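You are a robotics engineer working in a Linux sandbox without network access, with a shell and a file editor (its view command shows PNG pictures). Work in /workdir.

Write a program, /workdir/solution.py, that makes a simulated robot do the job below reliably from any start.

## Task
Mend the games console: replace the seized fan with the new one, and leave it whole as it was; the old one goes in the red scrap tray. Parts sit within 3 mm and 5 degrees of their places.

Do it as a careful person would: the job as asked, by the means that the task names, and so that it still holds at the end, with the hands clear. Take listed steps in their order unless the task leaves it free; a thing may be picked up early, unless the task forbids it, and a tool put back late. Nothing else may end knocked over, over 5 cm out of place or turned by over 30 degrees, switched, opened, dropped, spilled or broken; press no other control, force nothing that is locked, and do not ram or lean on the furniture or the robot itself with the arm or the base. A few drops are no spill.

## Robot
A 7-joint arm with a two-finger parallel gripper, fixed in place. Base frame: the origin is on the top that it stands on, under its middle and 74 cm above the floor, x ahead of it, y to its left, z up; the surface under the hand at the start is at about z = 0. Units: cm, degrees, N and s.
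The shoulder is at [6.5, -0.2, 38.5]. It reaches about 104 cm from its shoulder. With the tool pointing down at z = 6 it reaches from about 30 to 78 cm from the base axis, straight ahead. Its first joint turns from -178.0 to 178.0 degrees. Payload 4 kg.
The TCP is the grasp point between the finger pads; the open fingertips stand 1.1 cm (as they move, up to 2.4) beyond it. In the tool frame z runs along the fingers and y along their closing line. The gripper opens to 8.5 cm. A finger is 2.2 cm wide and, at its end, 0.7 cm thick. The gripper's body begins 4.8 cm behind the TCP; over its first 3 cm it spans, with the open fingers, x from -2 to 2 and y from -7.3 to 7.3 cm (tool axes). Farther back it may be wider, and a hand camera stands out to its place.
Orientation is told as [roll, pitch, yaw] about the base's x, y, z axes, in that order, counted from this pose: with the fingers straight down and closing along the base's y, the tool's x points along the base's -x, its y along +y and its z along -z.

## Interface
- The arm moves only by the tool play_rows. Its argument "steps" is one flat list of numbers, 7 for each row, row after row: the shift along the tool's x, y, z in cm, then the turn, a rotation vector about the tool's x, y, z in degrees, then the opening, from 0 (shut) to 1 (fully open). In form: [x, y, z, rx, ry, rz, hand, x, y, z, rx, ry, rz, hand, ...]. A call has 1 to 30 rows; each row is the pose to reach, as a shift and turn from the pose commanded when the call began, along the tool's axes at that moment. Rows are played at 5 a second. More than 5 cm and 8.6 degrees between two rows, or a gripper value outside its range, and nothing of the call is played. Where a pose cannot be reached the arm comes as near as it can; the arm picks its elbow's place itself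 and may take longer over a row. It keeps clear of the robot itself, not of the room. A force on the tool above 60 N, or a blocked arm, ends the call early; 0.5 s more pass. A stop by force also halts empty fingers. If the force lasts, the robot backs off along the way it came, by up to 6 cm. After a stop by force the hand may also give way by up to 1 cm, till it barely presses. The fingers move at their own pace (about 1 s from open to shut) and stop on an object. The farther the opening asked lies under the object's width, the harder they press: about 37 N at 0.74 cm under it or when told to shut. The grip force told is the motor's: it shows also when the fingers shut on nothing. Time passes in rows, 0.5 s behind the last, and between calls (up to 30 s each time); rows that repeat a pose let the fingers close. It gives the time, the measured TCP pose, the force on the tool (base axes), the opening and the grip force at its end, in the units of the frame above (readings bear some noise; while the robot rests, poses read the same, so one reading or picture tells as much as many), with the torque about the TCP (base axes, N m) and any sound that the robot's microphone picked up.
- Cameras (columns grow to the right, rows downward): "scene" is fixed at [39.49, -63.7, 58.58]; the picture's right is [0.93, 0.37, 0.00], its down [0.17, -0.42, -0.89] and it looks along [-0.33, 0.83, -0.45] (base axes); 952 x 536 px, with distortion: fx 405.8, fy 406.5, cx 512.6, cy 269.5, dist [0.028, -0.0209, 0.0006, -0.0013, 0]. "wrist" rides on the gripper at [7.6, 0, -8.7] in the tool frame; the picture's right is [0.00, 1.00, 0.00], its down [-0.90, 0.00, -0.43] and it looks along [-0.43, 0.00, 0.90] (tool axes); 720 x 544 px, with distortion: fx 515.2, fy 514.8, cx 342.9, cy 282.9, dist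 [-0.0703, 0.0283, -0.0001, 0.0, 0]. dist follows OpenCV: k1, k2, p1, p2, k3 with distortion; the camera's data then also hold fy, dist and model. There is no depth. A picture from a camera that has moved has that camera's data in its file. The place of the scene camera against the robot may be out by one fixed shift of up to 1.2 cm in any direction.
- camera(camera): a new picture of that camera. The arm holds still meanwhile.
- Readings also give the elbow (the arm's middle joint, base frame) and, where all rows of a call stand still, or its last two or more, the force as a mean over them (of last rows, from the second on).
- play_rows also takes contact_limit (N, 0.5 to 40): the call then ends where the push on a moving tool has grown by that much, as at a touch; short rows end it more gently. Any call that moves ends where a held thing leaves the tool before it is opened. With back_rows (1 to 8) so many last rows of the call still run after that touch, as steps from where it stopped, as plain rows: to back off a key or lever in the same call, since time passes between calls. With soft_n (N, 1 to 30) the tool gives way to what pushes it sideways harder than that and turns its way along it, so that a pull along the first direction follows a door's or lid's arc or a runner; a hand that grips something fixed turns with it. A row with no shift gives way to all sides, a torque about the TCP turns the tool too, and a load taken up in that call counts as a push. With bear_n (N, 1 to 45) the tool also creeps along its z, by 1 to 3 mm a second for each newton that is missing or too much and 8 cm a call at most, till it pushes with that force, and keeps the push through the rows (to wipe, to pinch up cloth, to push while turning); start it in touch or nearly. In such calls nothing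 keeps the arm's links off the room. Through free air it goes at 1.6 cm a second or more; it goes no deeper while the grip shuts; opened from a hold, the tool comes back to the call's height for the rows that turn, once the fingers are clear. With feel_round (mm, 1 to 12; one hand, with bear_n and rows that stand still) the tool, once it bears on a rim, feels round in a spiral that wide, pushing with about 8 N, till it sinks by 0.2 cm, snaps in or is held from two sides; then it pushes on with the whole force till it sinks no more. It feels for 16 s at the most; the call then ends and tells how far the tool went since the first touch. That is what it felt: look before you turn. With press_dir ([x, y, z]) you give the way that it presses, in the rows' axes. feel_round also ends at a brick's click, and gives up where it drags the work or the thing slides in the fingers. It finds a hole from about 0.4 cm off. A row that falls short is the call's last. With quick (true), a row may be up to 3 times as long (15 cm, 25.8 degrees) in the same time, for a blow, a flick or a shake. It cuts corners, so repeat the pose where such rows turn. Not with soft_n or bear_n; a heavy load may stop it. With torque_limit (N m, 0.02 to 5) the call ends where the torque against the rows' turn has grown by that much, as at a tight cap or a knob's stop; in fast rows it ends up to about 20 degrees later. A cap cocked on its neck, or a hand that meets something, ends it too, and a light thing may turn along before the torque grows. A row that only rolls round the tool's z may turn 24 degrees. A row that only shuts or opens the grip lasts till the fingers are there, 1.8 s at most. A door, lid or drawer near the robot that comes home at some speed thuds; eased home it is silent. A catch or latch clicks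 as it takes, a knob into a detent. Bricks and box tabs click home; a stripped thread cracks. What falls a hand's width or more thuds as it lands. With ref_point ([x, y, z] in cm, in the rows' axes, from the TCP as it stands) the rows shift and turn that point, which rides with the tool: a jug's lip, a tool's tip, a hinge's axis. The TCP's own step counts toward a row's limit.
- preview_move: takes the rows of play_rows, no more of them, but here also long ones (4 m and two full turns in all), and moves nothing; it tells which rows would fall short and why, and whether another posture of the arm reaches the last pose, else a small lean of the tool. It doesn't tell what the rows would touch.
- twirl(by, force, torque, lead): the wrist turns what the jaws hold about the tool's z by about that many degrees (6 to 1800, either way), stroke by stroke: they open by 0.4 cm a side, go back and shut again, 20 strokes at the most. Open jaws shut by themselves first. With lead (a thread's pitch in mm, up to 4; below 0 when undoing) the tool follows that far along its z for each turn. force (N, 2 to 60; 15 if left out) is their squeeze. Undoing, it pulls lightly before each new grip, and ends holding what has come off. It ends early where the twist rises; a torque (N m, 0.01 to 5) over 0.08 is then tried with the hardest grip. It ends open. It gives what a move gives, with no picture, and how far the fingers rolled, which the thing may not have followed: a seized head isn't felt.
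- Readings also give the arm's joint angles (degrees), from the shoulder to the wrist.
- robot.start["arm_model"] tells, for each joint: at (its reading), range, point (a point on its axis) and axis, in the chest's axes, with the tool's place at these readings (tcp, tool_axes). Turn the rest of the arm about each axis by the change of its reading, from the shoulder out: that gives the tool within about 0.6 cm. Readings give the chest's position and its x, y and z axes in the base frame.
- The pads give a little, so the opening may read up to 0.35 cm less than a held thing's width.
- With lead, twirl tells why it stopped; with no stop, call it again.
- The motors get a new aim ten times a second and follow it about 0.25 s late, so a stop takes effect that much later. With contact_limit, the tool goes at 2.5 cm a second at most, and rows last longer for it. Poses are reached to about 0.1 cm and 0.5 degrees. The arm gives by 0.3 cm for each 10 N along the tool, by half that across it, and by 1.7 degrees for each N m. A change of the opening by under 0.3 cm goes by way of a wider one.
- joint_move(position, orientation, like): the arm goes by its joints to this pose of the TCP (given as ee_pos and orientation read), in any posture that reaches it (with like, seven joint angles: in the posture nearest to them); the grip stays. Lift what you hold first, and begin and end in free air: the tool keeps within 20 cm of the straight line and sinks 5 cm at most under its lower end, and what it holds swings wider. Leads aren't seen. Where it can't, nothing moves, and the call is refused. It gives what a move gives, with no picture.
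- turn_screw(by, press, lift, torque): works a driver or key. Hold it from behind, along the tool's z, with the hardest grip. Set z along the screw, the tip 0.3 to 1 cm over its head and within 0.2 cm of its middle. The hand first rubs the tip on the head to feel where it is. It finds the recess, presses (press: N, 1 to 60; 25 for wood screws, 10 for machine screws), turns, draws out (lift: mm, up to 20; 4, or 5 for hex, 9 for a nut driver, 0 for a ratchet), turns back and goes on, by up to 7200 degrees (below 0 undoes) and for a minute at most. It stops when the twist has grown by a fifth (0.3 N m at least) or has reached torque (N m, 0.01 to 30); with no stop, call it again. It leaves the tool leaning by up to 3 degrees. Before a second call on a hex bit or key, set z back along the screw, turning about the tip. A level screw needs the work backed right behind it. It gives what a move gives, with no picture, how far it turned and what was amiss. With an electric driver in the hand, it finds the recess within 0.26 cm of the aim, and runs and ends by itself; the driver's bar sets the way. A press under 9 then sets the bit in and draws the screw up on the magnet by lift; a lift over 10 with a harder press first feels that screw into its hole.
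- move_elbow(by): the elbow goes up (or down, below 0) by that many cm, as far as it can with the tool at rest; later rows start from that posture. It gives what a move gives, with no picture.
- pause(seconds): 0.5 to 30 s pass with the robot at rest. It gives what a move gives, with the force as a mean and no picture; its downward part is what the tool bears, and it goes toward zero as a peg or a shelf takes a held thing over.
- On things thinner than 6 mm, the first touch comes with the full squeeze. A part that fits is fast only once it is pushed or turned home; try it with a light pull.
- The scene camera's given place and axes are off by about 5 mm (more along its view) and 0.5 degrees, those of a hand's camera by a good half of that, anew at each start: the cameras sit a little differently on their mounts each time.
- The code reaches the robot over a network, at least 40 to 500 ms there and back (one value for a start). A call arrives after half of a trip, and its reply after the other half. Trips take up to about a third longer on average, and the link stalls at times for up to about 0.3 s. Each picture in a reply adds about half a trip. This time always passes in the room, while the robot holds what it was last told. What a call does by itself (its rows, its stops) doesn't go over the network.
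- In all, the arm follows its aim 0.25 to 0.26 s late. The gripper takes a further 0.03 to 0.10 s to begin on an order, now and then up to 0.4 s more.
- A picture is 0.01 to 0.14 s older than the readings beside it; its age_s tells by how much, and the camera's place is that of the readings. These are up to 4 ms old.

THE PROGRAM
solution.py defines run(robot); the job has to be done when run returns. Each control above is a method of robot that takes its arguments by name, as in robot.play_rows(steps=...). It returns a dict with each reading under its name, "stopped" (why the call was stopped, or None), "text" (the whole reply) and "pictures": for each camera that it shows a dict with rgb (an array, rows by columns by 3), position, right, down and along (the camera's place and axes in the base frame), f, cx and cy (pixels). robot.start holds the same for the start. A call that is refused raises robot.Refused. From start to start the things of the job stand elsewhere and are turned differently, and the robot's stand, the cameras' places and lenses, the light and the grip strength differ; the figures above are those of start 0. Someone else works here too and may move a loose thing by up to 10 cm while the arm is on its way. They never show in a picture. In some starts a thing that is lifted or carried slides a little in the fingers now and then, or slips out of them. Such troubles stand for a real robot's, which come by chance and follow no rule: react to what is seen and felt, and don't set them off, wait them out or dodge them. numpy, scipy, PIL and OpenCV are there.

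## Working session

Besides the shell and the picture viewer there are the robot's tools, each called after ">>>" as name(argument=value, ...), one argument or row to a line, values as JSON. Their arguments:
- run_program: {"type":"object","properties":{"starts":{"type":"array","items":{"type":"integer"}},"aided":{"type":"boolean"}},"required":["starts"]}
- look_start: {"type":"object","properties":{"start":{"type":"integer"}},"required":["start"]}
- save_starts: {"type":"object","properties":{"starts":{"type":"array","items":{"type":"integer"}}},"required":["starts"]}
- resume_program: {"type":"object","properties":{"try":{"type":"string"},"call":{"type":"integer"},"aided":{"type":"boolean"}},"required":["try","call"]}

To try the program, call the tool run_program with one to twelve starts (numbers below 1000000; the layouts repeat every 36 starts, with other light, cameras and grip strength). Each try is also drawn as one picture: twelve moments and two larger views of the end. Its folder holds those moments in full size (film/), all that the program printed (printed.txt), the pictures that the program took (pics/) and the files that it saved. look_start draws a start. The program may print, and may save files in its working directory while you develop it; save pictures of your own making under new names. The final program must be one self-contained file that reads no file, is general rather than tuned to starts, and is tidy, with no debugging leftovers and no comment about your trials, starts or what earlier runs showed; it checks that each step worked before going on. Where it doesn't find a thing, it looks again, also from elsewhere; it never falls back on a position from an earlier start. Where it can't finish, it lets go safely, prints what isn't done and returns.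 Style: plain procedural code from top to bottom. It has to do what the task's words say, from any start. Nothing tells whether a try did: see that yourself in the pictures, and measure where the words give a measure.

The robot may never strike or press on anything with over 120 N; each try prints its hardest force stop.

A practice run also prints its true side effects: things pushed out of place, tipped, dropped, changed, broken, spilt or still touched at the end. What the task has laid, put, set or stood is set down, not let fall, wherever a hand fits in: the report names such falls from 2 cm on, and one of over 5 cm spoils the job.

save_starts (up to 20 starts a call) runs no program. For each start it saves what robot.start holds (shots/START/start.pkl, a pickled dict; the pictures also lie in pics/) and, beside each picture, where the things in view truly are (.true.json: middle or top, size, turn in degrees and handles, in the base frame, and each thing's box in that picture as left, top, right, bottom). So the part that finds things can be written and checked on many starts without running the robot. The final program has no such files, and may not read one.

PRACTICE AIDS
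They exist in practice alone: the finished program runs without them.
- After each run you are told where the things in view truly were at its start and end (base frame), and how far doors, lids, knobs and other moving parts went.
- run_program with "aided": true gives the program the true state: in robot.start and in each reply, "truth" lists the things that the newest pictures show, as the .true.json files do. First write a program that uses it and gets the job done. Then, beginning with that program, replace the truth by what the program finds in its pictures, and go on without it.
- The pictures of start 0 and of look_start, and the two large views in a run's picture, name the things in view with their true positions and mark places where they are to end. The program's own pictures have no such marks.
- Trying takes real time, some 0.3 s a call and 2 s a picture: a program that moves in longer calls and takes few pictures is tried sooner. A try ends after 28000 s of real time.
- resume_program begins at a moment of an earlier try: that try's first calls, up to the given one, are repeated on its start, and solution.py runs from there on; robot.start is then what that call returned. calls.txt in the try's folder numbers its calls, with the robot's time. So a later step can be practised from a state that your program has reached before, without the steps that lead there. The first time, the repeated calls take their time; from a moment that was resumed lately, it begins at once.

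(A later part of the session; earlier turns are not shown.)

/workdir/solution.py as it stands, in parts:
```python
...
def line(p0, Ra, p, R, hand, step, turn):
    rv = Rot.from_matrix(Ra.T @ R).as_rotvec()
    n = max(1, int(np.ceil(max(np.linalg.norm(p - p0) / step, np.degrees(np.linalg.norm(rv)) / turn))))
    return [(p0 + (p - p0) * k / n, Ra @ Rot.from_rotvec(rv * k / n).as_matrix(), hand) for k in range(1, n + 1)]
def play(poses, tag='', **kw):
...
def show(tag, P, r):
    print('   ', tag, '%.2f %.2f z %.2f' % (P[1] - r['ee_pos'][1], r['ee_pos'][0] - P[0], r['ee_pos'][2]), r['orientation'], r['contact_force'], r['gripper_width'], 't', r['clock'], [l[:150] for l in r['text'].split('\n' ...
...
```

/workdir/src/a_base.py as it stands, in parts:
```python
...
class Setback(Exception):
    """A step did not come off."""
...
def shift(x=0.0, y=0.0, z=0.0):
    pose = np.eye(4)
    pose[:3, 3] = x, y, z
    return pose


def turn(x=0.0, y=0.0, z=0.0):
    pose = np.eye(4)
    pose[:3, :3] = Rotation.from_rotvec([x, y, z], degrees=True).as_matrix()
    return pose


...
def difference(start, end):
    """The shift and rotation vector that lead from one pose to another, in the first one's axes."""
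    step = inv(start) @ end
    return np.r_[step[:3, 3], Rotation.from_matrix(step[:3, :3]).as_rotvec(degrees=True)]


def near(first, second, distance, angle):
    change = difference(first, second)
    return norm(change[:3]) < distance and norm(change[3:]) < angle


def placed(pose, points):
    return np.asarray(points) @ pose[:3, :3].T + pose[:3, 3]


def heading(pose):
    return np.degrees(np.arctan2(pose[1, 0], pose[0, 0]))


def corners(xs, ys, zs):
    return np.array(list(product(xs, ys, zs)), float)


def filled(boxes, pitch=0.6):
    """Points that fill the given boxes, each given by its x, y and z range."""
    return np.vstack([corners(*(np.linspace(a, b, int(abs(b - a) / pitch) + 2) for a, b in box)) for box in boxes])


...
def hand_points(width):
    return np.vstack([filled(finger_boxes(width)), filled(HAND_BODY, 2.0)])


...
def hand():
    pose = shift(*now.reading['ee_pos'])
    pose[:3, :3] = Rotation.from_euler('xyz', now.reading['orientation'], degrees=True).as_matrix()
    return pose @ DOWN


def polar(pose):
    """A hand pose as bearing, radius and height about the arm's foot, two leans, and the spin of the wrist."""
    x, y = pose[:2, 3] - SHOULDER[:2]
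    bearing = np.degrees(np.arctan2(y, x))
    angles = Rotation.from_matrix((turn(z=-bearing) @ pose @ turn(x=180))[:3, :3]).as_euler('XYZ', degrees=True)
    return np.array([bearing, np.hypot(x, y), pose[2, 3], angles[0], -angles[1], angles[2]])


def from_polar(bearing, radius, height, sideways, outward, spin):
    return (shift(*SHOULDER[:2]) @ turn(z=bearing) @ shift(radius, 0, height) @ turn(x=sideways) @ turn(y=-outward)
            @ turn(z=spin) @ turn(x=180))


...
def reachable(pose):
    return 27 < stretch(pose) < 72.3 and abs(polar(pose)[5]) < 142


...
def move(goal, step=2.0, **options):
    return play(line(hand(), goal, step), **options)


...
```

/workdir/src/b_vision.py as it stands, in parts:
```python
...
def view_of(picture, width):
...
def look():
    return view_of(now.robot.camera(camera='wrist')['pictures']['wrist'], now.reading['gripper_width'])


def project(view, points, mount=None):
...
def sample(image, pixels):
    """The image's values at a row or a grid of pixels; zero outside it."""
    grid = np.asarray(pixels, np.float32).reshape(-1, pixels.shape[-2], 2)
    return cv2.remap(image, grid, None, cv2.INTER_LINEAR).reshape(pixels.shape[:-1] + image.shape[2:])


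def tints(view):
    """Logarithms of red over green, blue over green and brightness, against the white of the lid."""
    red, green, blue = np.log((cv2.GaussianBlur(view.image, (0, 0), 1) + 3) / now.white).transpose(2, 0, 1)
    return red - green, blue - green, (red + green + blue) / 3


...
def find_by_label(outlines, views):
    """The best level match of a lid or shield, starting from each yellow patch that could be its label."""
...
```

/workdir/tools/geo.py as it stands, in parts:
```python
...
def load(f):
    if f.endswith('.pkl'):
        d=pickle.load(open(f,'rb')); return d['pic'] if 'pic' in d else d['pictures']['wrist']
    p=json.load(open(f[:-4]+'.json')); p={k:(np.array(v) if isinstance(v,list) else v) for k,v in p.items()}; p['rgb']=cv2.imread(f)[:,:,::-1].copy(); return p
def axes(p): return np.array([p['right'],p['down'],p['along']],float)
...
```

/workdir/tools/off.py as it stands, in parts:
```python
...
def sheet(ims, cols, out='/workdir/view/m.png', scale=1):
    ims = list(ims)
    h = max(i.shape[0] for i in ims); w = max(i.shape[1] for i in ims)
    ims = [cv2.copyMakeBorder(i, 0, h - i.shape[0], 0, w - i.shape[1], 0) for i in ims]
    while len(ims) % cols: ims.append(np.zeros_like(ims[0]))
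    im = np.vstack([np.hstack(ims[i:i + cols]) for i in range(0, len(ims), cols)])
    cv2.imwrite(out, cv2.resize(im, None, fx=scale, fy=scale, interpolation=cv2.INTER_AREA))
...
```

View /workdir/view/m.png

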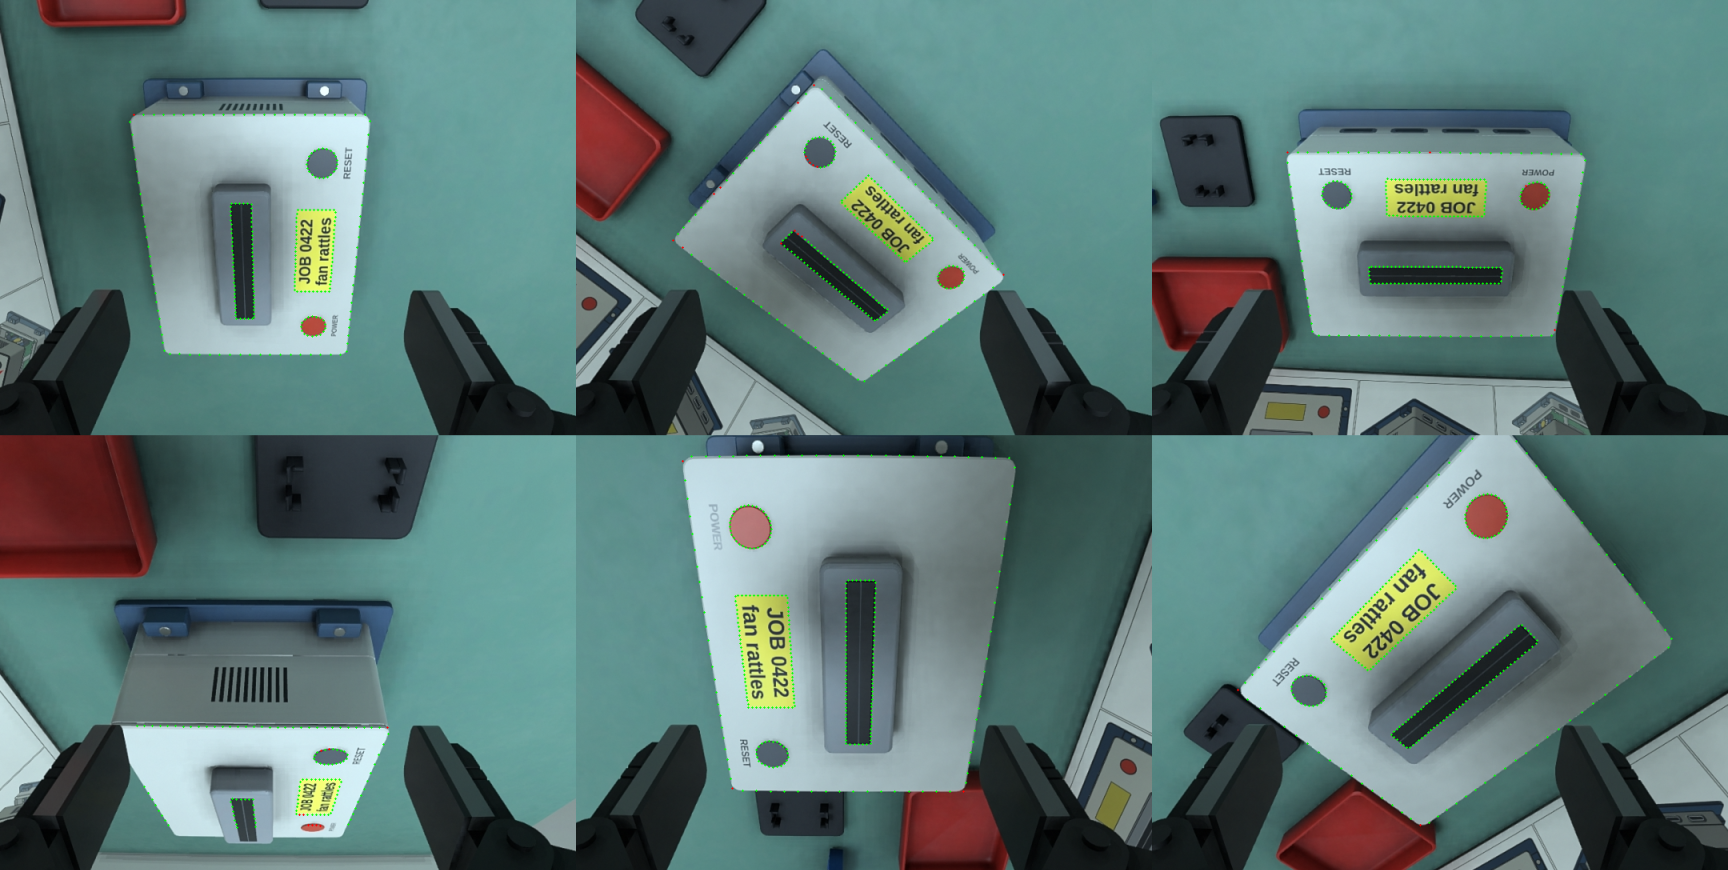

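```bash
cd /workdir/src && cat > c_world.py <<'E'

# ---------------------------------------------------------------- the map of the bench

CELL = 0.25
BENCH = corners(np.arange(-30, 50, CELL), np.arange(-45, 35, CELL), (0,)).reshape(320, 320, 3)


def cells(points):
    return np.clip(np.round((placed(inv(now.console), points) - BENCH[0, 0])[..., :2] / CELL), 0, 319).astype(int)


def round_patch(radius):
    return cv2.getStructuringElement(cv2.MORPH_ELLIPSE, (2 * int(radius / CELL) + 1,) * 2)


def map_bench(views, middle=(0, 0, 0), radius=np.inf):
    """Note which cells around the middle are bare bench in one of the views."""
    points = placed(now.console, BENCH)
    seen, bare = np.zeros((2, 320, 320), bool)
    for view in views:
        red, blue, _ = tints(view)
        like_bench = np.hypot(red - now.bench_tint[0], blue - now.bench_tint[1]) < 0.16
        pixels = project(view, points)
        seen |= sample(view.clear, pixels) > 0
        bare |= sample(view.clear * like_bench, pixels) > 0
    fresh = seen & (norm(points[..., :2] - np.asarray(middle)[:2], axis=2) < radius)
    now.taken[fresh] = cv2.medianBlur(np.uint8(~bare), 3)[fresh]


def terrain(without=None, margin=0.0):
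    """The height of things on the bench. Unknown ones count as low if narrow and as tall if wide."""
    heights = np.zeros((320, 320), np.float32)
    known = np.zeros((320, 320), np.uint8)
    for part in now.parts:
        for box in part.boxes if part.pose is not None else ():
            points = placed(part.pose, corners(*box))
            patch = cv2.fillConvexPoly(np.zeros_like(known), cv2.convexHull(cells(points)[:, ::-1].astype(np.int32)), 1)
            known |= patch
            if part is not without and part is not now.held:
                heights = np.maximum(heights, patch * np.float32(points[:, 2].max()))
    wide = cv2.morphologyEx(now.taken & (1 - known), cv2.MORPH_OPEN, round_patch(5))
    rising = np.minimum(2 * CELL * cv2.distanceTransform(wide, cv2.DIST_L2, 3), 27)
    return cv2.dilate(np.maximum.reduce([heights, rising, np.float32(1.9) * now.taken]), round_patch(margin))


def load_points():
    """Points of the hand and of what it holds, in the hand's axes."""
    if not now.held:
        return hand_points(now.opening)
    return np.vstack([hand_points(now.held.width), placed(now.in_hand, filled(now.held.boxes))])


def headroom(pose, points, heights):
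    points = placed(pose, points)
    return (points[:, 2] - heights[tuple(cells(points).T)]).min()


def travel(goal):
    """Swing the hand round to the goal, just high enough to pass over everything on the way."""
    start, heights, points = hand(), terrain(margin=1.25), load_points()
    first, change = polar(start), polar(goal) - polar(start)
    count = int(max(norm(goal[:3, 3] - start[:3, 3]) / 2.2, norm(change[3:]) / 6, abs(change[0] + change[5]) / 6)) + 2
    path = [from_polar(*(first + change * share)) for share in np.linspace(0, 1, count)]
    needs = np.array([1.2 - headroom(pose, points, heights) for pose in path])
    lifts = [max(0, (needs - 1.5 * np.maximum(abs(np.arange(count) - k) - 1, 0)).max()) for k in range(count)]
    stations = [start] + [shift(z=lift) @ pose for lift, pose in zip(lifts, path)] + [goal]
    rows = [pose for a, b in zip(stations, stations[1:]) if not near(a, b, 0.01, 0.1)
            for pose in line(a, b, 2.5 if now.held else 4.0)]
    if not play(rows) or not near(hand(), goal, 1.0, 4):
        raise Setback('the hand did not get to its place')


def viewpoint(target, distance, spin, outward=0.0, raised=5.0):
    """The hand pose whose camera has the target at this distance, that many degrees above the picture's middle."""
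    camera = from_polar(*polar(shift(*target) @ DOWN)[:3], 0, outward, spin) @ shift(*-CAMERA[:3, 3]) @ CAMERA
    return camera @ turn(x=raised) @ shift(z=-distance) @ turn(x=-raised) @ inv(CAMERA)


def look_at(target, distance, spins, raised=5.0):
    """One view of the target for each spin of the wrist, from as near as there is room."""
    views, heights, points = [], terrain(margin=1.25), load_points()
    for spin in sorted(spins, reverse=bool(polar(hand())[5] > 0)):
        for extra, outward in product((0, 4, 8, 14, 22), (0, 10, 20, 30)):
            pose = viewpoint(target, distance + extra, spin, outward, raised)
            if reachable(pose) and headroom(pose, points, heights) > 1.2:
                travel(pose)
                views.append(look())
                break
    return views


# ---------------------------------------------------------------- finding things

def find_console():
    """Sweep the camera along the bench till it sees the lid."""
    move(shift(z=max(0, 39 - hand()[2, 3])) @ hand())
    start = polar(hand())[0]
    for outward, swing in product((35, 15), (0, -35, 35, -70, 70, -105, 105)):
        bearing = np.clip(start + swing, -165, 165)
        pose = from_polar(bearing, 48, 39, 0, outward, 0)
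        angles = Rotation.from_matrix((pose @ DOWN)[:3, :3]).as_euler('xyz', degrees=True)
        if swing == 0:
            now.reading = now.robot.joint_move(position=pose[:3, 3].tolist(), orientation=angles.tolist(),
                                               like=[float(bearing), 10, 0, 110, 0, 25, 0])
        else:
            travel(pose)
        found, share = find_by_label(LID_OUTLINES, [look()])
        if share > 0.65 and abs(found[2, 3]) < 2:
            return shift(*found[:2, 3]) @ turn(z=heading(found))
    raise Setback('the console was not found')


def learn_colours(views):
    """Take the lid's top as white, and the commonest tint in front of the console as the bench's."""
    top = placed(now.console, filled([((-7, 7), (3.5, 6), (7.7, 7.7)), ((-8, -5.5), (-2, 6), (7.7, 7.7))]))
    colours = np.vstack([sample(view.image, project(view, top)) for view in views])
    colours = colours[(colours.max(1) < 250) & (colours.min(1) > 60)]
    if len(colours) > 20:
        now.white = np.float32(np.median(colours / colours[:, 1:2], axis=0) * np.median(colours[:, 1]))
    front = placed(now.console, filled([((-10, 30), (-30, -10), (0, 0))], 1))
    seen = [sample(np.dstack(tints(view)[:2]), project(view, front))[sample(view.clear, project(view, front)) > 0]
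            for view in views]
    now.bench_tint = np.median(np.vstack(seen), axis=0)


def survey():
    """Look straight down on the working area from four places, and map it."""
    views = []
    for x, y in ((0, 8), (24, 8), (24, -20), (0, -20)):
        travel(viewpoint(placed(now.console, (x, y, 0)), 48, 0, 25.5, 0))
        views.append(look())
    if now.bench_tint is None:
        learn_colours(views)
    map_bench(views)
    return views


def calibrate(lid):
    """From several sides, measure the console's place and the camera's place on the wrist together."""
    middle = placed(now.console, (0, 0, 7.7))
    views = look_at(middle, 27, (-110, -40, 40, 110))
    pose, share = fit(LID_OUTLINES, now.console, views, (1, 1, .03, .03, .03, 3), (20, 12, 8, 5, 3, 2, 2, 2),
                      mount_play=(.4, .4, .4, .4, .4, .4))
    if share < 0.7:
        raise Setback('the console could not be measured')
    now.console = lid.pose = shift(*pose[:2, 3]) @ turn(z=heading(pose))

E
cat > /workdir/dev/debug.py <<'E'


# ---- development wrapper
import pickle, time
np.set_printoptions(precision=2, suppress=True, linewidth=200)
DBG = SimpleNamespace(n=0, truth={}, t0=time.time())
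def six(T): return np.r_[T[:3, 3], Rotation.from_matrix(T[:3, :3]).as_euler('xyz', degrees=True)]
def say(*a): print('[%5.1f]' % now.reading['clock'], *a)
class Spy:
    def __init__(self, robot): self.robot = robot; self.start = robot.start; self.Refused = robot.Refused; self.note(robot.start)
    def note(self, r):
        for t in r.get('truth') or []:
            if 'centre' in t: DBG.truth[t['name']] = t
    def __getattr__(self, name):
        def call(**k):
            r = getattr(self.robot, name)(**k); self.note(r)
            if name == 'camera':
                DBG.n += 1
                pickle.dump({'pic': {a: b for a, b in r['pictures'][k['camera']].items() if a != 'rgb'}, 'width': now.reading['gripper_width'], 'mount': now.mount, 'white': now.white, 'console': now.console,
                             'truth': r.get('truth'), 'held': now.held and now.held.name, 'in_hand': getattr(now, 'in_hand', None), 'tag': sys._getframe(2).f_code.co_name + '<' + sys._getframe(3).f_code.co_name}, open('v%03d.pkl' % DBG.n, 'wb'))
            elif 'joint angles' in r:
                extra = [l for l in r['text'].split('\n') if not l.startswith(('clock', 'ee_pos', 'orientation', 'contact_force', 'wrist_torque', 'gripper_width', 'grip_force', 'joint', 'elbow', 'chest', 'mean', 'truth'))]
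                print('      %6.1f' % r['clock'], name[:5], r['ee_pos'], r['orientation'], 'F', r['contact_force'], 'w', r['gripper_width'], 'J', np.round(r['joint angles']).astype(int), r['stopped'] or '', ' | '.join(x[:140] for x in extra))
            return r
        return call
import sys
def traced(f, show=lambda r: r):
    def g(*a, **k):
        try: r = f(*a, **k)
        except Setback as e:
            say('!!', f.__name__, 'Setback:', e); raise
        say(f.__name__, *[getattr(x, 'name', '') for x in a if hasattr(x, 'name')], '->', show(r)); return r
    return g
def rel(T): return None if T is None else six(inv(now.console) @ T)
fit = traced(fit, lambda r: (rel(r[0]), round(r[1], 2), 'v%d' % DBG.n)) if False else fit
E
cat > /workdir/dev/x1.py <<'E'
def run(robot):
    robot = Spy(robot)
    vars(now).update(robot=robot, reading=robot.start, opening=8.5, held=None, sounds='', mount=np.eye(4), white=np.float32([200, 200, 200]), bench_tint=None,
                     console=np.eye(4), taken=np.ones((320, 320), np.uint8), parts=[])
    now.console = find_console(); say('console', six(now.console))
    lid = SimpleNamespace(name='lid', pose=now.console, boxes=[((-8.8, 8.8), (-6.8, 6.8), (3.2, 7.8)), ((-4.7, 4.7), (-1.2, 2.2), (7.7, 9.3))])
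    tray = SimpleNamespace(name='tray', pose=None, boxes=[((-5.5, 5.5), (-4.5, 4.5), (0, 2.5))])
    now.parts = [lid, tray]
    survey(); say(now.white, now.bench_tint)
    t = DBG.truth['red scrap tray']; tray.pose = shift(*t['centre'][:2]) @ turn(z=t['yaw'])
    calibrate(lid); say('console', six(now.console), DBG.truth['console lid']['centre'], 'mount', difference(np.eye(4), now.mount))
    t = DBG.truth['new fan']
    look_at(t['centre'], 20, (-100, 0, 100))
    cv2.imwrite('map.png', np.uint8(np.clip(terrain() * 20, 0, 255)))
    print('real', time.time() - DBG.t0)
E
cd /workdir; cat src/[a-c]_*.py dev/debug.py dev/x1.py > solution.py; python -c "import solution"
```

```text
(no output)
```

>>> run_program(
  starts=[0,19],
  aided=true,
)

```text
start 0: the program ran to its end; ended at 51 s after 25 calls; force stops 0; side effects: none; picture: runs/019_start0/film.png
truly, at the start (base frame, cm): new fan middle [32.0, 64.9, 2.0], turned 14.0 degrees; console lid middle [22.3, 58.0, 6.3], turned -90.0 degrees; red scrap tray top [31.3, 39.0, 0.4], turned -90.0 degrees; fan holder middle [18.3, 40.5, 0.9], turned -90.0 degrees; red scrap tray middle [31.3, 39.0, 1.3], turned -90.0 degrees; leaflet middle [46.9, 70.8, 13.3], turned -83.0 degrees
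truly, at the end (base frame, cm): new fan middle [32.0, 64.9, 2.0], turned 14.0 degrees; console lid middle [22.3, 58.0, 6.3], turned -90.0 degrees; red scrap tray top [31.3, 39.0, 0.4], turned -90.0 degrees; leaflet middle [46.9, 70.8, 13.3], turned -83.0 degrees; red scrap tray middle [31.3, 39.0, 1.3], turned -90.0 degrees; fan holder middle [18.3, 40.5, 0.9], turned -90.0 degrees
         1.9 play_ [15.87, 51.91, 39.18] [0.1, 0.0, 0.1] F [0.9, -0.2, -0.5] w 8.51 J [ 73  32 -12  67   6  82  96]  
         7.7 joint [14.98, 47.15, 39.04] [0.1, 34.9, -100.5] F [-0.1, -0.5, 0.9] w 8.51 J [ 80   4   1 116  -1  24   1]  
[  7.7] console [ 22.    57.94   0.     0.     0.   -89.75]
        10.7 play_ [28.9, 55.06, 36.78] [-0.3, 25.6, -112.6] F [0.2, 0.1, -0.7] w 8.51 J [68 24  2 89 -2 42  2]  
        14.1 play_ [28.22, 31.43, 36.97] [0.1, 25.7, -125.4] F [-0.1, 0.4, -0.5] w 8.51 J [ 60  -3   5 123   1  34  -1]  
        17.6 play_ [2.18, 30.78, 36.94] [0.0, 25.1, -83.9] F [-0.5, -0.7, -0.3] w 8.51 J [ 81 -14 -12 131  -6  38   7]  
        21.6 play_ [2.28, 54.84, 36.96] [-0.2, 25.5, -85.9] F [-0.9, -0.1, -0.2] w 8.51 J [ 80  20 -18  97  10  40  -8]  
[ 21.6] [225.8  223.75 215.97] [-0.28 -0.06]
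        27.0 play_ [20.16, 57.72, 24.3] [0.2, 0.0, 4.7] F [0.6, -0.3, 0.6] w 8.51 J [ 60  51 -35  66  29  71  91]  
        30.8 play_ [21.24, 59.72, 24.13] [-0.2, -0.1, -65.7] F [-0.5, 0.6, -0.5] w 8.51 J [ 67  52 -19  59  16  72  30]  
        34.8 play_ [23.49, 59.01, 24.48] [-0.1, 0.5, -145.5] F [0.6, -0.3, -0.1] w 8.51 J [ 73  49  -1  61   1  70 -40]  
        38.3 play_ [23.58, 56.92, 24.31] [-0.1, 0.0, 144.9] F [0.3, -0.2, -0.2] w 8.51 J [  81   47   16   67  -13   68 -100]  
[ 38.3] console [ 22.2   57.98   0.     0.     0.   -89.83] [22.3, 58.0, 6.3] mount [-0.01  0.17 -0.07  0.27  0.18  0.09]
        41.2 play_ [31.43, 65.13, 11.86] [0.6, 0.0, 148.0] F [0.7, 0.4, 0.1] w 8.51 J [ 72  72  14  34 -14  75 -96]  
        45.9 play_ [31.79, 64.29, 12.15] [0.1, 0.4, -111.8] F [-0.5, -0.3, -0.4] w 8.51 J [67 69 -2 40  2 71 -1]  
        50.4 play_ [32.62, 64.76, 11.94] [-0.1, 0.2, -11.8] F [-1.6, -0.5, 0.0] w 8.51 J [ 63  73 -19  34  18  75  94]  
real 36.09493684768677

start 19: the program ran to its end; ended at 64 s after 31 calls; force stops 0; side effects: none; picture: runs/019_start19/film.png
truly, at the start (base frame, cm): new fan middle [46.2, 15.4, 2.0], turned 119.0 degrees; console lid middle [70.9, 32.3, 6.3], turned -135.0 degrees; red scrap tray top [63.9, 12.5, 0.4], turned -135.0 degrees; leaflet middle [46.1, -37.6, 13.3], turned -135.0 degrees; memory card middle [47.2, -9.8, 3.3], turned -135.0 degrees; ball top middle [42.2, -4.7, 3.0], turned -135.0 degrees; dust washer middle [38.3, -0.8, 1.9], turned -135.0 degrees; peg holder middle [38.3, -0.8, 1.2], turned -135.0 degrees; arcade stick case middle [24.3, -15.8, 4.5], turned -135.0 degrees; shaft sleeve middle [34.3, 3.2, 2.1], turned -135.0 degrees
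truly, at the end (base frame, cm): new fan middle [46.2, 15.4, 2.0], turned 119.0 degrees; console lid middle [70.9, 32.3, 6.3], turned -135.0 degrees; fan holder middle [55.7, 22.8, 0.9], turned -135.0 degrees; shaft sleeve middle [34.3, 3.2, 2.1], turned -135.0 degrees; red scrap tray middle [63.9, 12.5, 1.3], turned -135.0 degrees; peg holder middle [38.3, -0.8, 1.2], turned -135.0 degrees; leaflet middle [85.9, 5.7, 13.3], turned -144.0 degrees
         1.0 play_ [50.67, -18.72, 38.96] [0.0, 0.0, 0.0] F [-0.1, -0.5, -0.5] w 8.51 J [   3   28   42   79  -18   80 -141]  
         8.9 joint [50.29, -18.54, 38.98] [0.0, 34.9, 157.0] F [-0.5, -0.5, 0.6] w 8.51 J [-26   5  -3 116   1  24  -1]  
        12.6 play_ [31.62, -40.71, 38.92] [-0.3, 35.0, 122.2] F [0.6, 0.5, 0.2] w 8.51 J [-45   4  14 117  -5  24   5]  
        17.7 play_ [53.79, -3.16, 38.88] [0.4, 34.8, 176.5] F [-0.6, 0.5, 0.5] w 8.51 J [-13   5 -10 116   3  24  -3]  
        19.6 play_ [53.02, 10.23, 39.05] [0.1, 35.1, -167.9] F [-0.3, 0.6, -0.2] w 8.51 J [ -3   5 -16 116   5  24  -5]  
[ 19.6] console [  70.92   32.27    0.      0.      0.   -134.94]
        23.7 play_ [73.54, 25.44, 36.97] [-0.4, 25.5, -159.3] F [0.2, 0.0, 0.0] w 8.51 J [ 12  43 -18  57  16  56  -8]  
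        27.6 play_ [56.63, 9.29, 36.9] [0.1, 25.8, -169.6] F [-0.1, 0.0, -0.5] w 8.51 J [ -4  15 -18 103   9  37  -8]  
        30.9 play_ [37.45, 27.26, 36.82] [0.3, 25.4, -139.1] F [-0.6, 1.3, 0.5] w 8.51 J [  9   3 -33 118   4  35  -3]  
        34.8 play_ [54.54, 44.36, 36.85] [-0.5, 25.3, -138.0] F [0.2, -0.6, -0.2] w 8.51 J [ 27  35 -28  74  23  50 -16]  
[ 34.8] [186.74 179.98 169.94] [-0.28 -0.06]
        40.1 play_ [68.09, 29.95, 24.67] [-10.4, -2.7, 102.8] F [-0.3, 0.6, 0.6] w 8.51 J [  26   52    1   55   -1   62 -102]  
        41.0 play_ [68.47, 29.22, 23.82] [-9.7, -3.2, 96.9] F [0.1, -0.9, -0.5] w 8.51 J [  26   53    2   55   -2   62 -107]  
        44.3 play_ [70.2, 30.49, 24.38] [-6.5, 7.5, 165.9] F [-0.5, 0.2, 0.5] w 8.51 J [ 21  57 -11  46  10  68 -43]  
        48.2 play_ [69.03, 32.74, 24.24] [6.3, 7.7, -113.4] F [0.0, -0.3, -0.3] w 8.51 J [ 19  59 -27  46  25  70  28]  
        51.6 play_ [67.01, 32.26, 23.96] [9.6, -3.4, -43.3] F [0.0, -0.2, 0.3] w 8.51 J [ 14  58 -39  54  36  68  91]  
[ 51.6] console [  70.86   32.3     0.      0.      0.   -134.86] [70.9, 32.3, 6.3] mount [-0.04  0.17  0.02  0.23  0.01 -0.09]
        55.5 play_ [46.47, 14.77, 12.07] [0.2, -0.1, -59.1] F [0.3, 0.2, -0.6] w 8.51 J [ -1  46 -31 109  39  36  66]  
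        59.8 play_ [45.64, 15.33, 12.06] [0.0, -0.4, -159.2] F [-0.1, -0.6, -0.1] w 8.51 J [ 17  41  -6 110   7  30  -7]  
        64.2 play_ [46.01, 16.03, 12.06] [-0.3, 0.0, 100.7] F [-0.2, -0.5, -0.3] w 8.51 J [ 36  42  21 110 -26  32 -77]  
real 43.928058385849
```

```bash
cd /workdir; ls runs/019_start0 runs/019_start0/pics; cat >> tools/off.py <<'E'
def runviews(run):
    run = glob.glob(f'/workdir/runs/{run}')[0]; out = []
    pngs = sorted(f for f in glob.glob(run + '/pics/*_wrist.png') if not f.split('/')[-1].startswith('000'))
    for f, png in zip(sorted(glob.glob(run + '/v*.pkl')), pngs):
        d = pickle.load(open(f, 'rb')); d['pic']['rgb'] = cv2.imread(png)[:, :, ::-1].copy()
        now.mount = np.eye(4); v = view_of(d['pic'], d['width']); v.d = d; out.append(v)
    if out: now.mount, now.white, now.console = d['mount'], d['white'], d['console']
    return out
def truth(v, name):
    t = [t for t in v.d['truth'] or [] if t['name'] == name and 'centre' in t]
    return t[0] if t else None
E
cat > /tmp/t2.py <<'E'
exec(open('/workdir/tools/off.py').read())
for r in ('019_start0','019_start19'):
    V=runviews(r); print(r,[v.d['tag'] for v in V])
    for v in V:
        if 'calib' in v.d['tag'] or 'survey' in v.d['tag']:
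            p,s=fit(LID_OUTLINES,now.console,[v],(1,1,1,.01,.01,3)); p2,s2=fit(LID_OUTLINES,now.console,[v],(1,1,1,3,3,3)); print(six(inv(now.console)@p),round(s,2),six(inv(now.console)@p2),round(s2,2))
V=runviews('019_start0')
sheet([v.lens['rgb'][:,:,::-1] for v in V[:12]]+[cv2.resize(cv2.imread(f'/workdir/runs/019_start{k}/map.png'),(544,544),interpolation=0) for k in (0,19)],4,scale=.6)
E
python /tmp/t2.py
```

```text
runs/019_start0:
calls.txt
film
film.png
map.png
pics
printed.txt
solution.py
v001.pkl
v002.pkl
v003.pkl
v004.pkl
v005.pkl
v006.pkl
v007.pkl
v008.pkl
v009.pkl
v010.pkl
v011.pkl
v012.pkl

runs/019_start0/pics:
000_scene.json
000_scene.png
000_wrist.json
000_wrist.png
004_wrist.json
004_wrist.png
006_wrist.json
006_wrist.png
009_wrist.json
009_wrist.png
011_wrist.json
011_wrist.png
014_wrist.json
014_wrist.png
017_wrist.json
017_wrist.png
019_wrist.json
019_wrist.png
022_wrist.json
022_wrist.png
024_wrist.json
024_wrist.png
027_wrist.json
027_wrist.png
029_wrist.json
029_wrist.png
032_wrist.json
032_wrist.png
019_start0 ['find_console<run', 'survey<run', 'survey<run', 'survey<run', 'survey<run', 'look_at<calibrate', 'look_at<calibrate', 'look_at<calibrate', 'look_at<calibrate', 'look_at<run', 'look_at<run', 'look_at<run']
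[ 0.02  0.01 -0.05 -0.   -0.    0.01] 0.91 [ 0.03  0.   -0.06 -0.08 -0.08  0.03] 0.91
[ 0.02 -0.06 -0.   -0.   -0.    0.07] 0.89 [ 0.07 -0.05  0.04  0.05 -0.2   0.09] 0.89
[-0.06 -0.1  -0.02 -0.    0.    0.01] 0.91 [-0.09 -0.18  0.07 -0.21  0.36  0.24] 0.9
[-0.06 -0.01 -0.03  0.   -0.   -0.03] 0.9 [-0.06  0.01 -0.05  0.1  -0.   -0.03] 0.91
[-0.01 -0.   -0.   -0.   -0.    0.  ] 0.94 [ 0.   -0.01  0.   -0.07 -0.14 -0.03] 0.94
[-0.   -0.    0.02 -0.   -0.    0.01] 0.94 [ 0.   -0.02  0.02 -0.14 -0.04  0.  ] 0.94
[ 0.01 -0.    0.   -0.    0.    0.02] 0.93 [ 0.01 -0.01  0.   -0.05  0.07 -0.  ] 0.92
[-0.01  0.   -0.02  0.   -0.   -0.04] 0.92 [-0.    0.01 -0.02  0.01 -0.06 -0.02] 0.92
019_start19 ['find_console<run', 'find_console<run', 'find_console<run', 'survey<run', 'survey<run', 'survey<run', 'survey<run', 'look_at<calibrate', 'look_at<calibrate', 'look_at<calibrate', 'look_at<calibrate', 'look_at<run', 'look_at<run', 'look_at<run']
[ 0.    0.05 -0.09 -0.    0.   -0.01] 0.91 [-0.01  0.03 -0.09 -0.08  0.11 -0.04] 0.91
[-0.02 -0.02 -0.04 -0.    0.    0.01] 0.89 [-0.08 -0.05 -0.1  -0.12  0.22  0.  ] 0.9
[-0.03 -0.05  0.12 -0.    0.   -0.09] 0.82 [-0.11 -0.07  0.19 -0.01  0.58  0.08] 0.82
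[-0.06  0.04  0.03  0.    0.   -0.09] 0.91 [-0.07  0.08 -0.    0.18  0.07 -0.08] 0.91
[ 0.01  0.01  0.03 -0.   -0.   -0.04] 0.92 [ 0.02  0.01  0.04 -0.04 -0.08 -0.02] 0.92
[ 0.   -0.01 -0.01 -0.   -0.   -0.02] 0.93 [ 0.01 -0.01 -0.01 -0.01 -0.02 -0.02] 0.93
[-0.    0.01 -0.    0.    0.    0.02] 0.94 [-0.01  0.01  0.    0.02  0.06  0.02] 0.94
[ 0.    0.   -0.02 -0.   -0.    0.01] 0.94 [ 0.01 -0.01 -0.01 -0.07 -0.03  0.  ] 0.94
```

View /workdir/view/m.png

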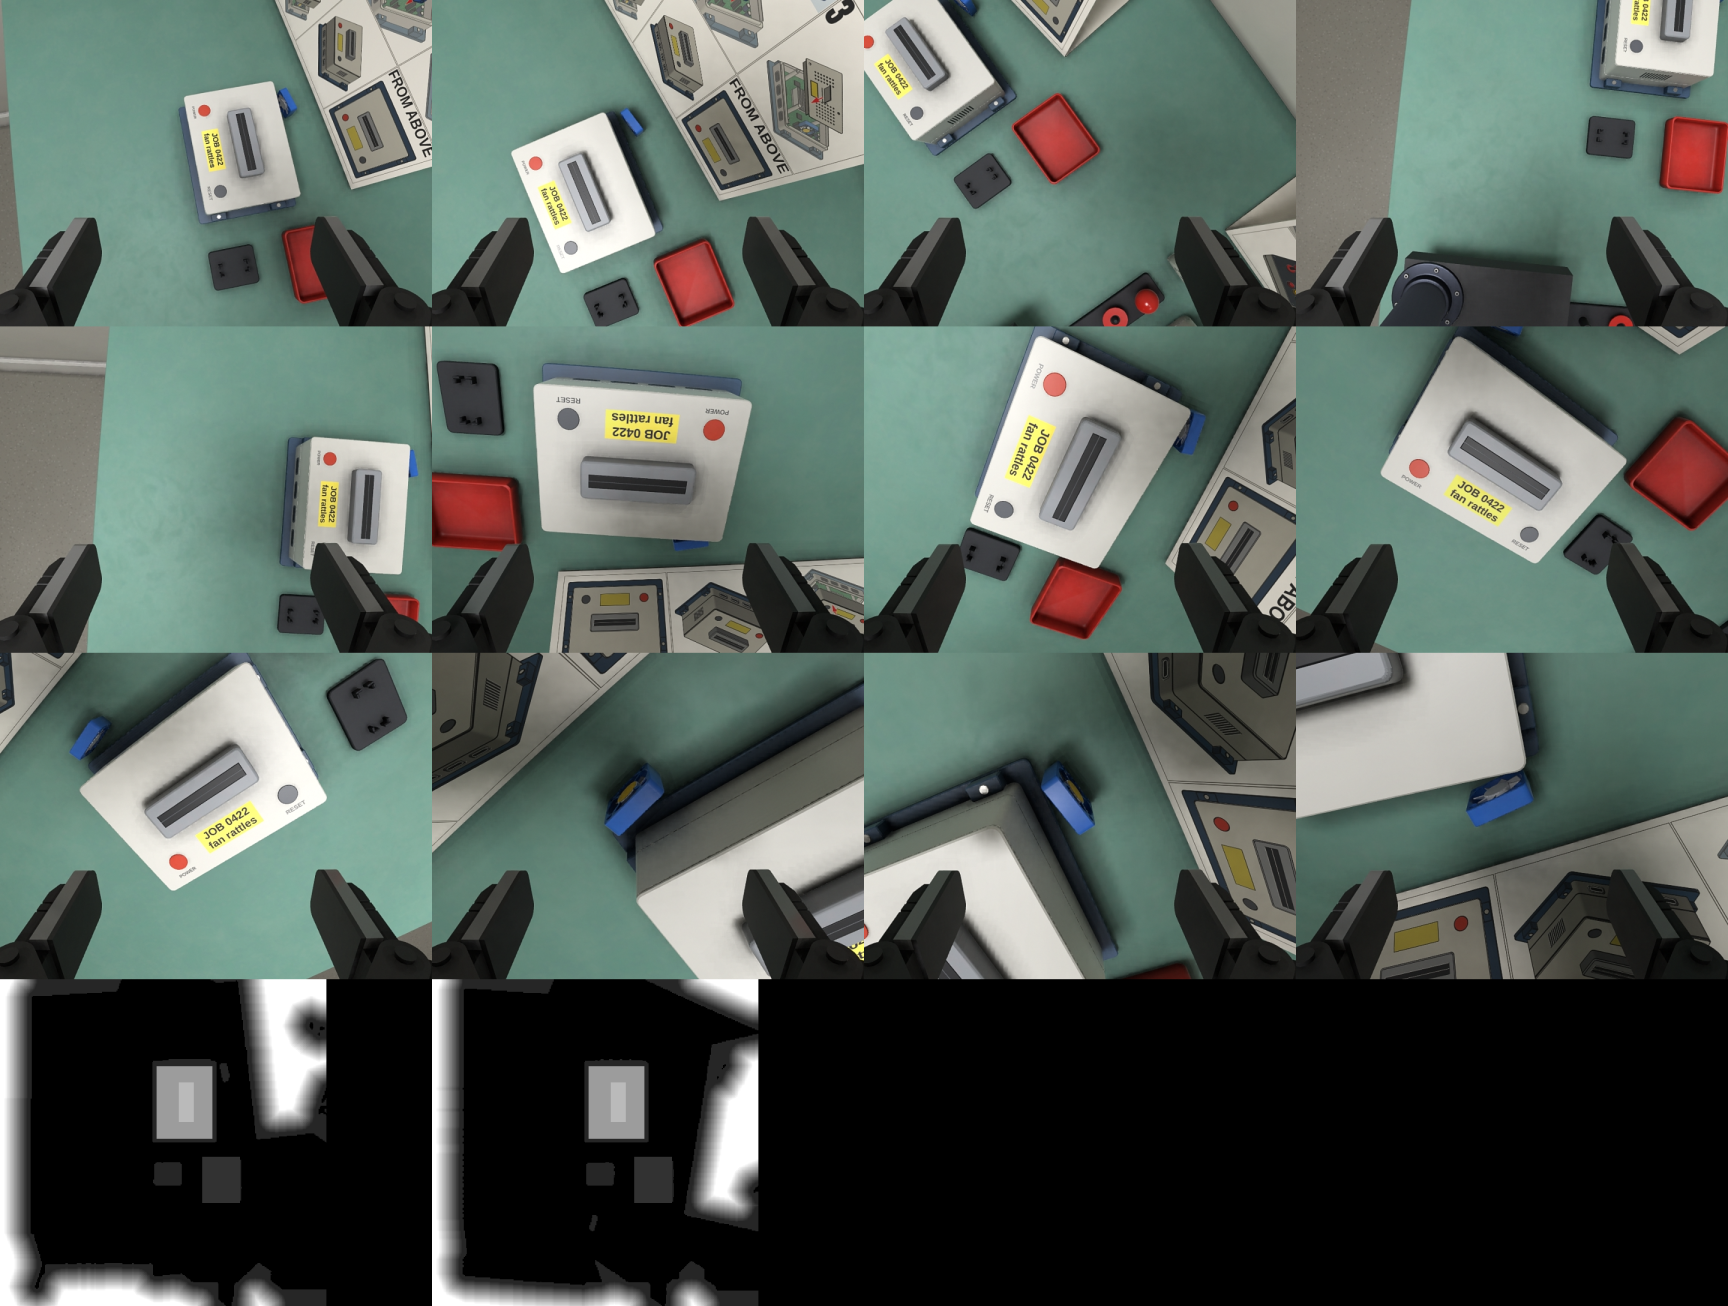

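```bash
cd /workdir; python - <<'E'
s=open('src/c_world.py').read()
s=s.replace("""    wide = cv2.morphologyEx(now.taken & (1 - known), cv2.MORPH_OPEN, round_patch(5))
""","""    regions = cv2.connectedComponents(1 - now.taken)[1]
    open_bench = regions == np.bincount(regions[regions > 0], minlength=2)[1:].argmax() + 1
    wide = cv2.morphologyEx(~open_bench & (1 - known), cv2.MORPH_OPEN, round_patch(5))
""")
open('src/c_world.py','w').write(s)
E
cat src/[a-c]_*.py dev/debug.py dev/x1.py | sed "s/print('      %6.1f'/0 and print('      %6.1f'/" > solution.py; python -c "import solution"
```

```text
(no output)
```

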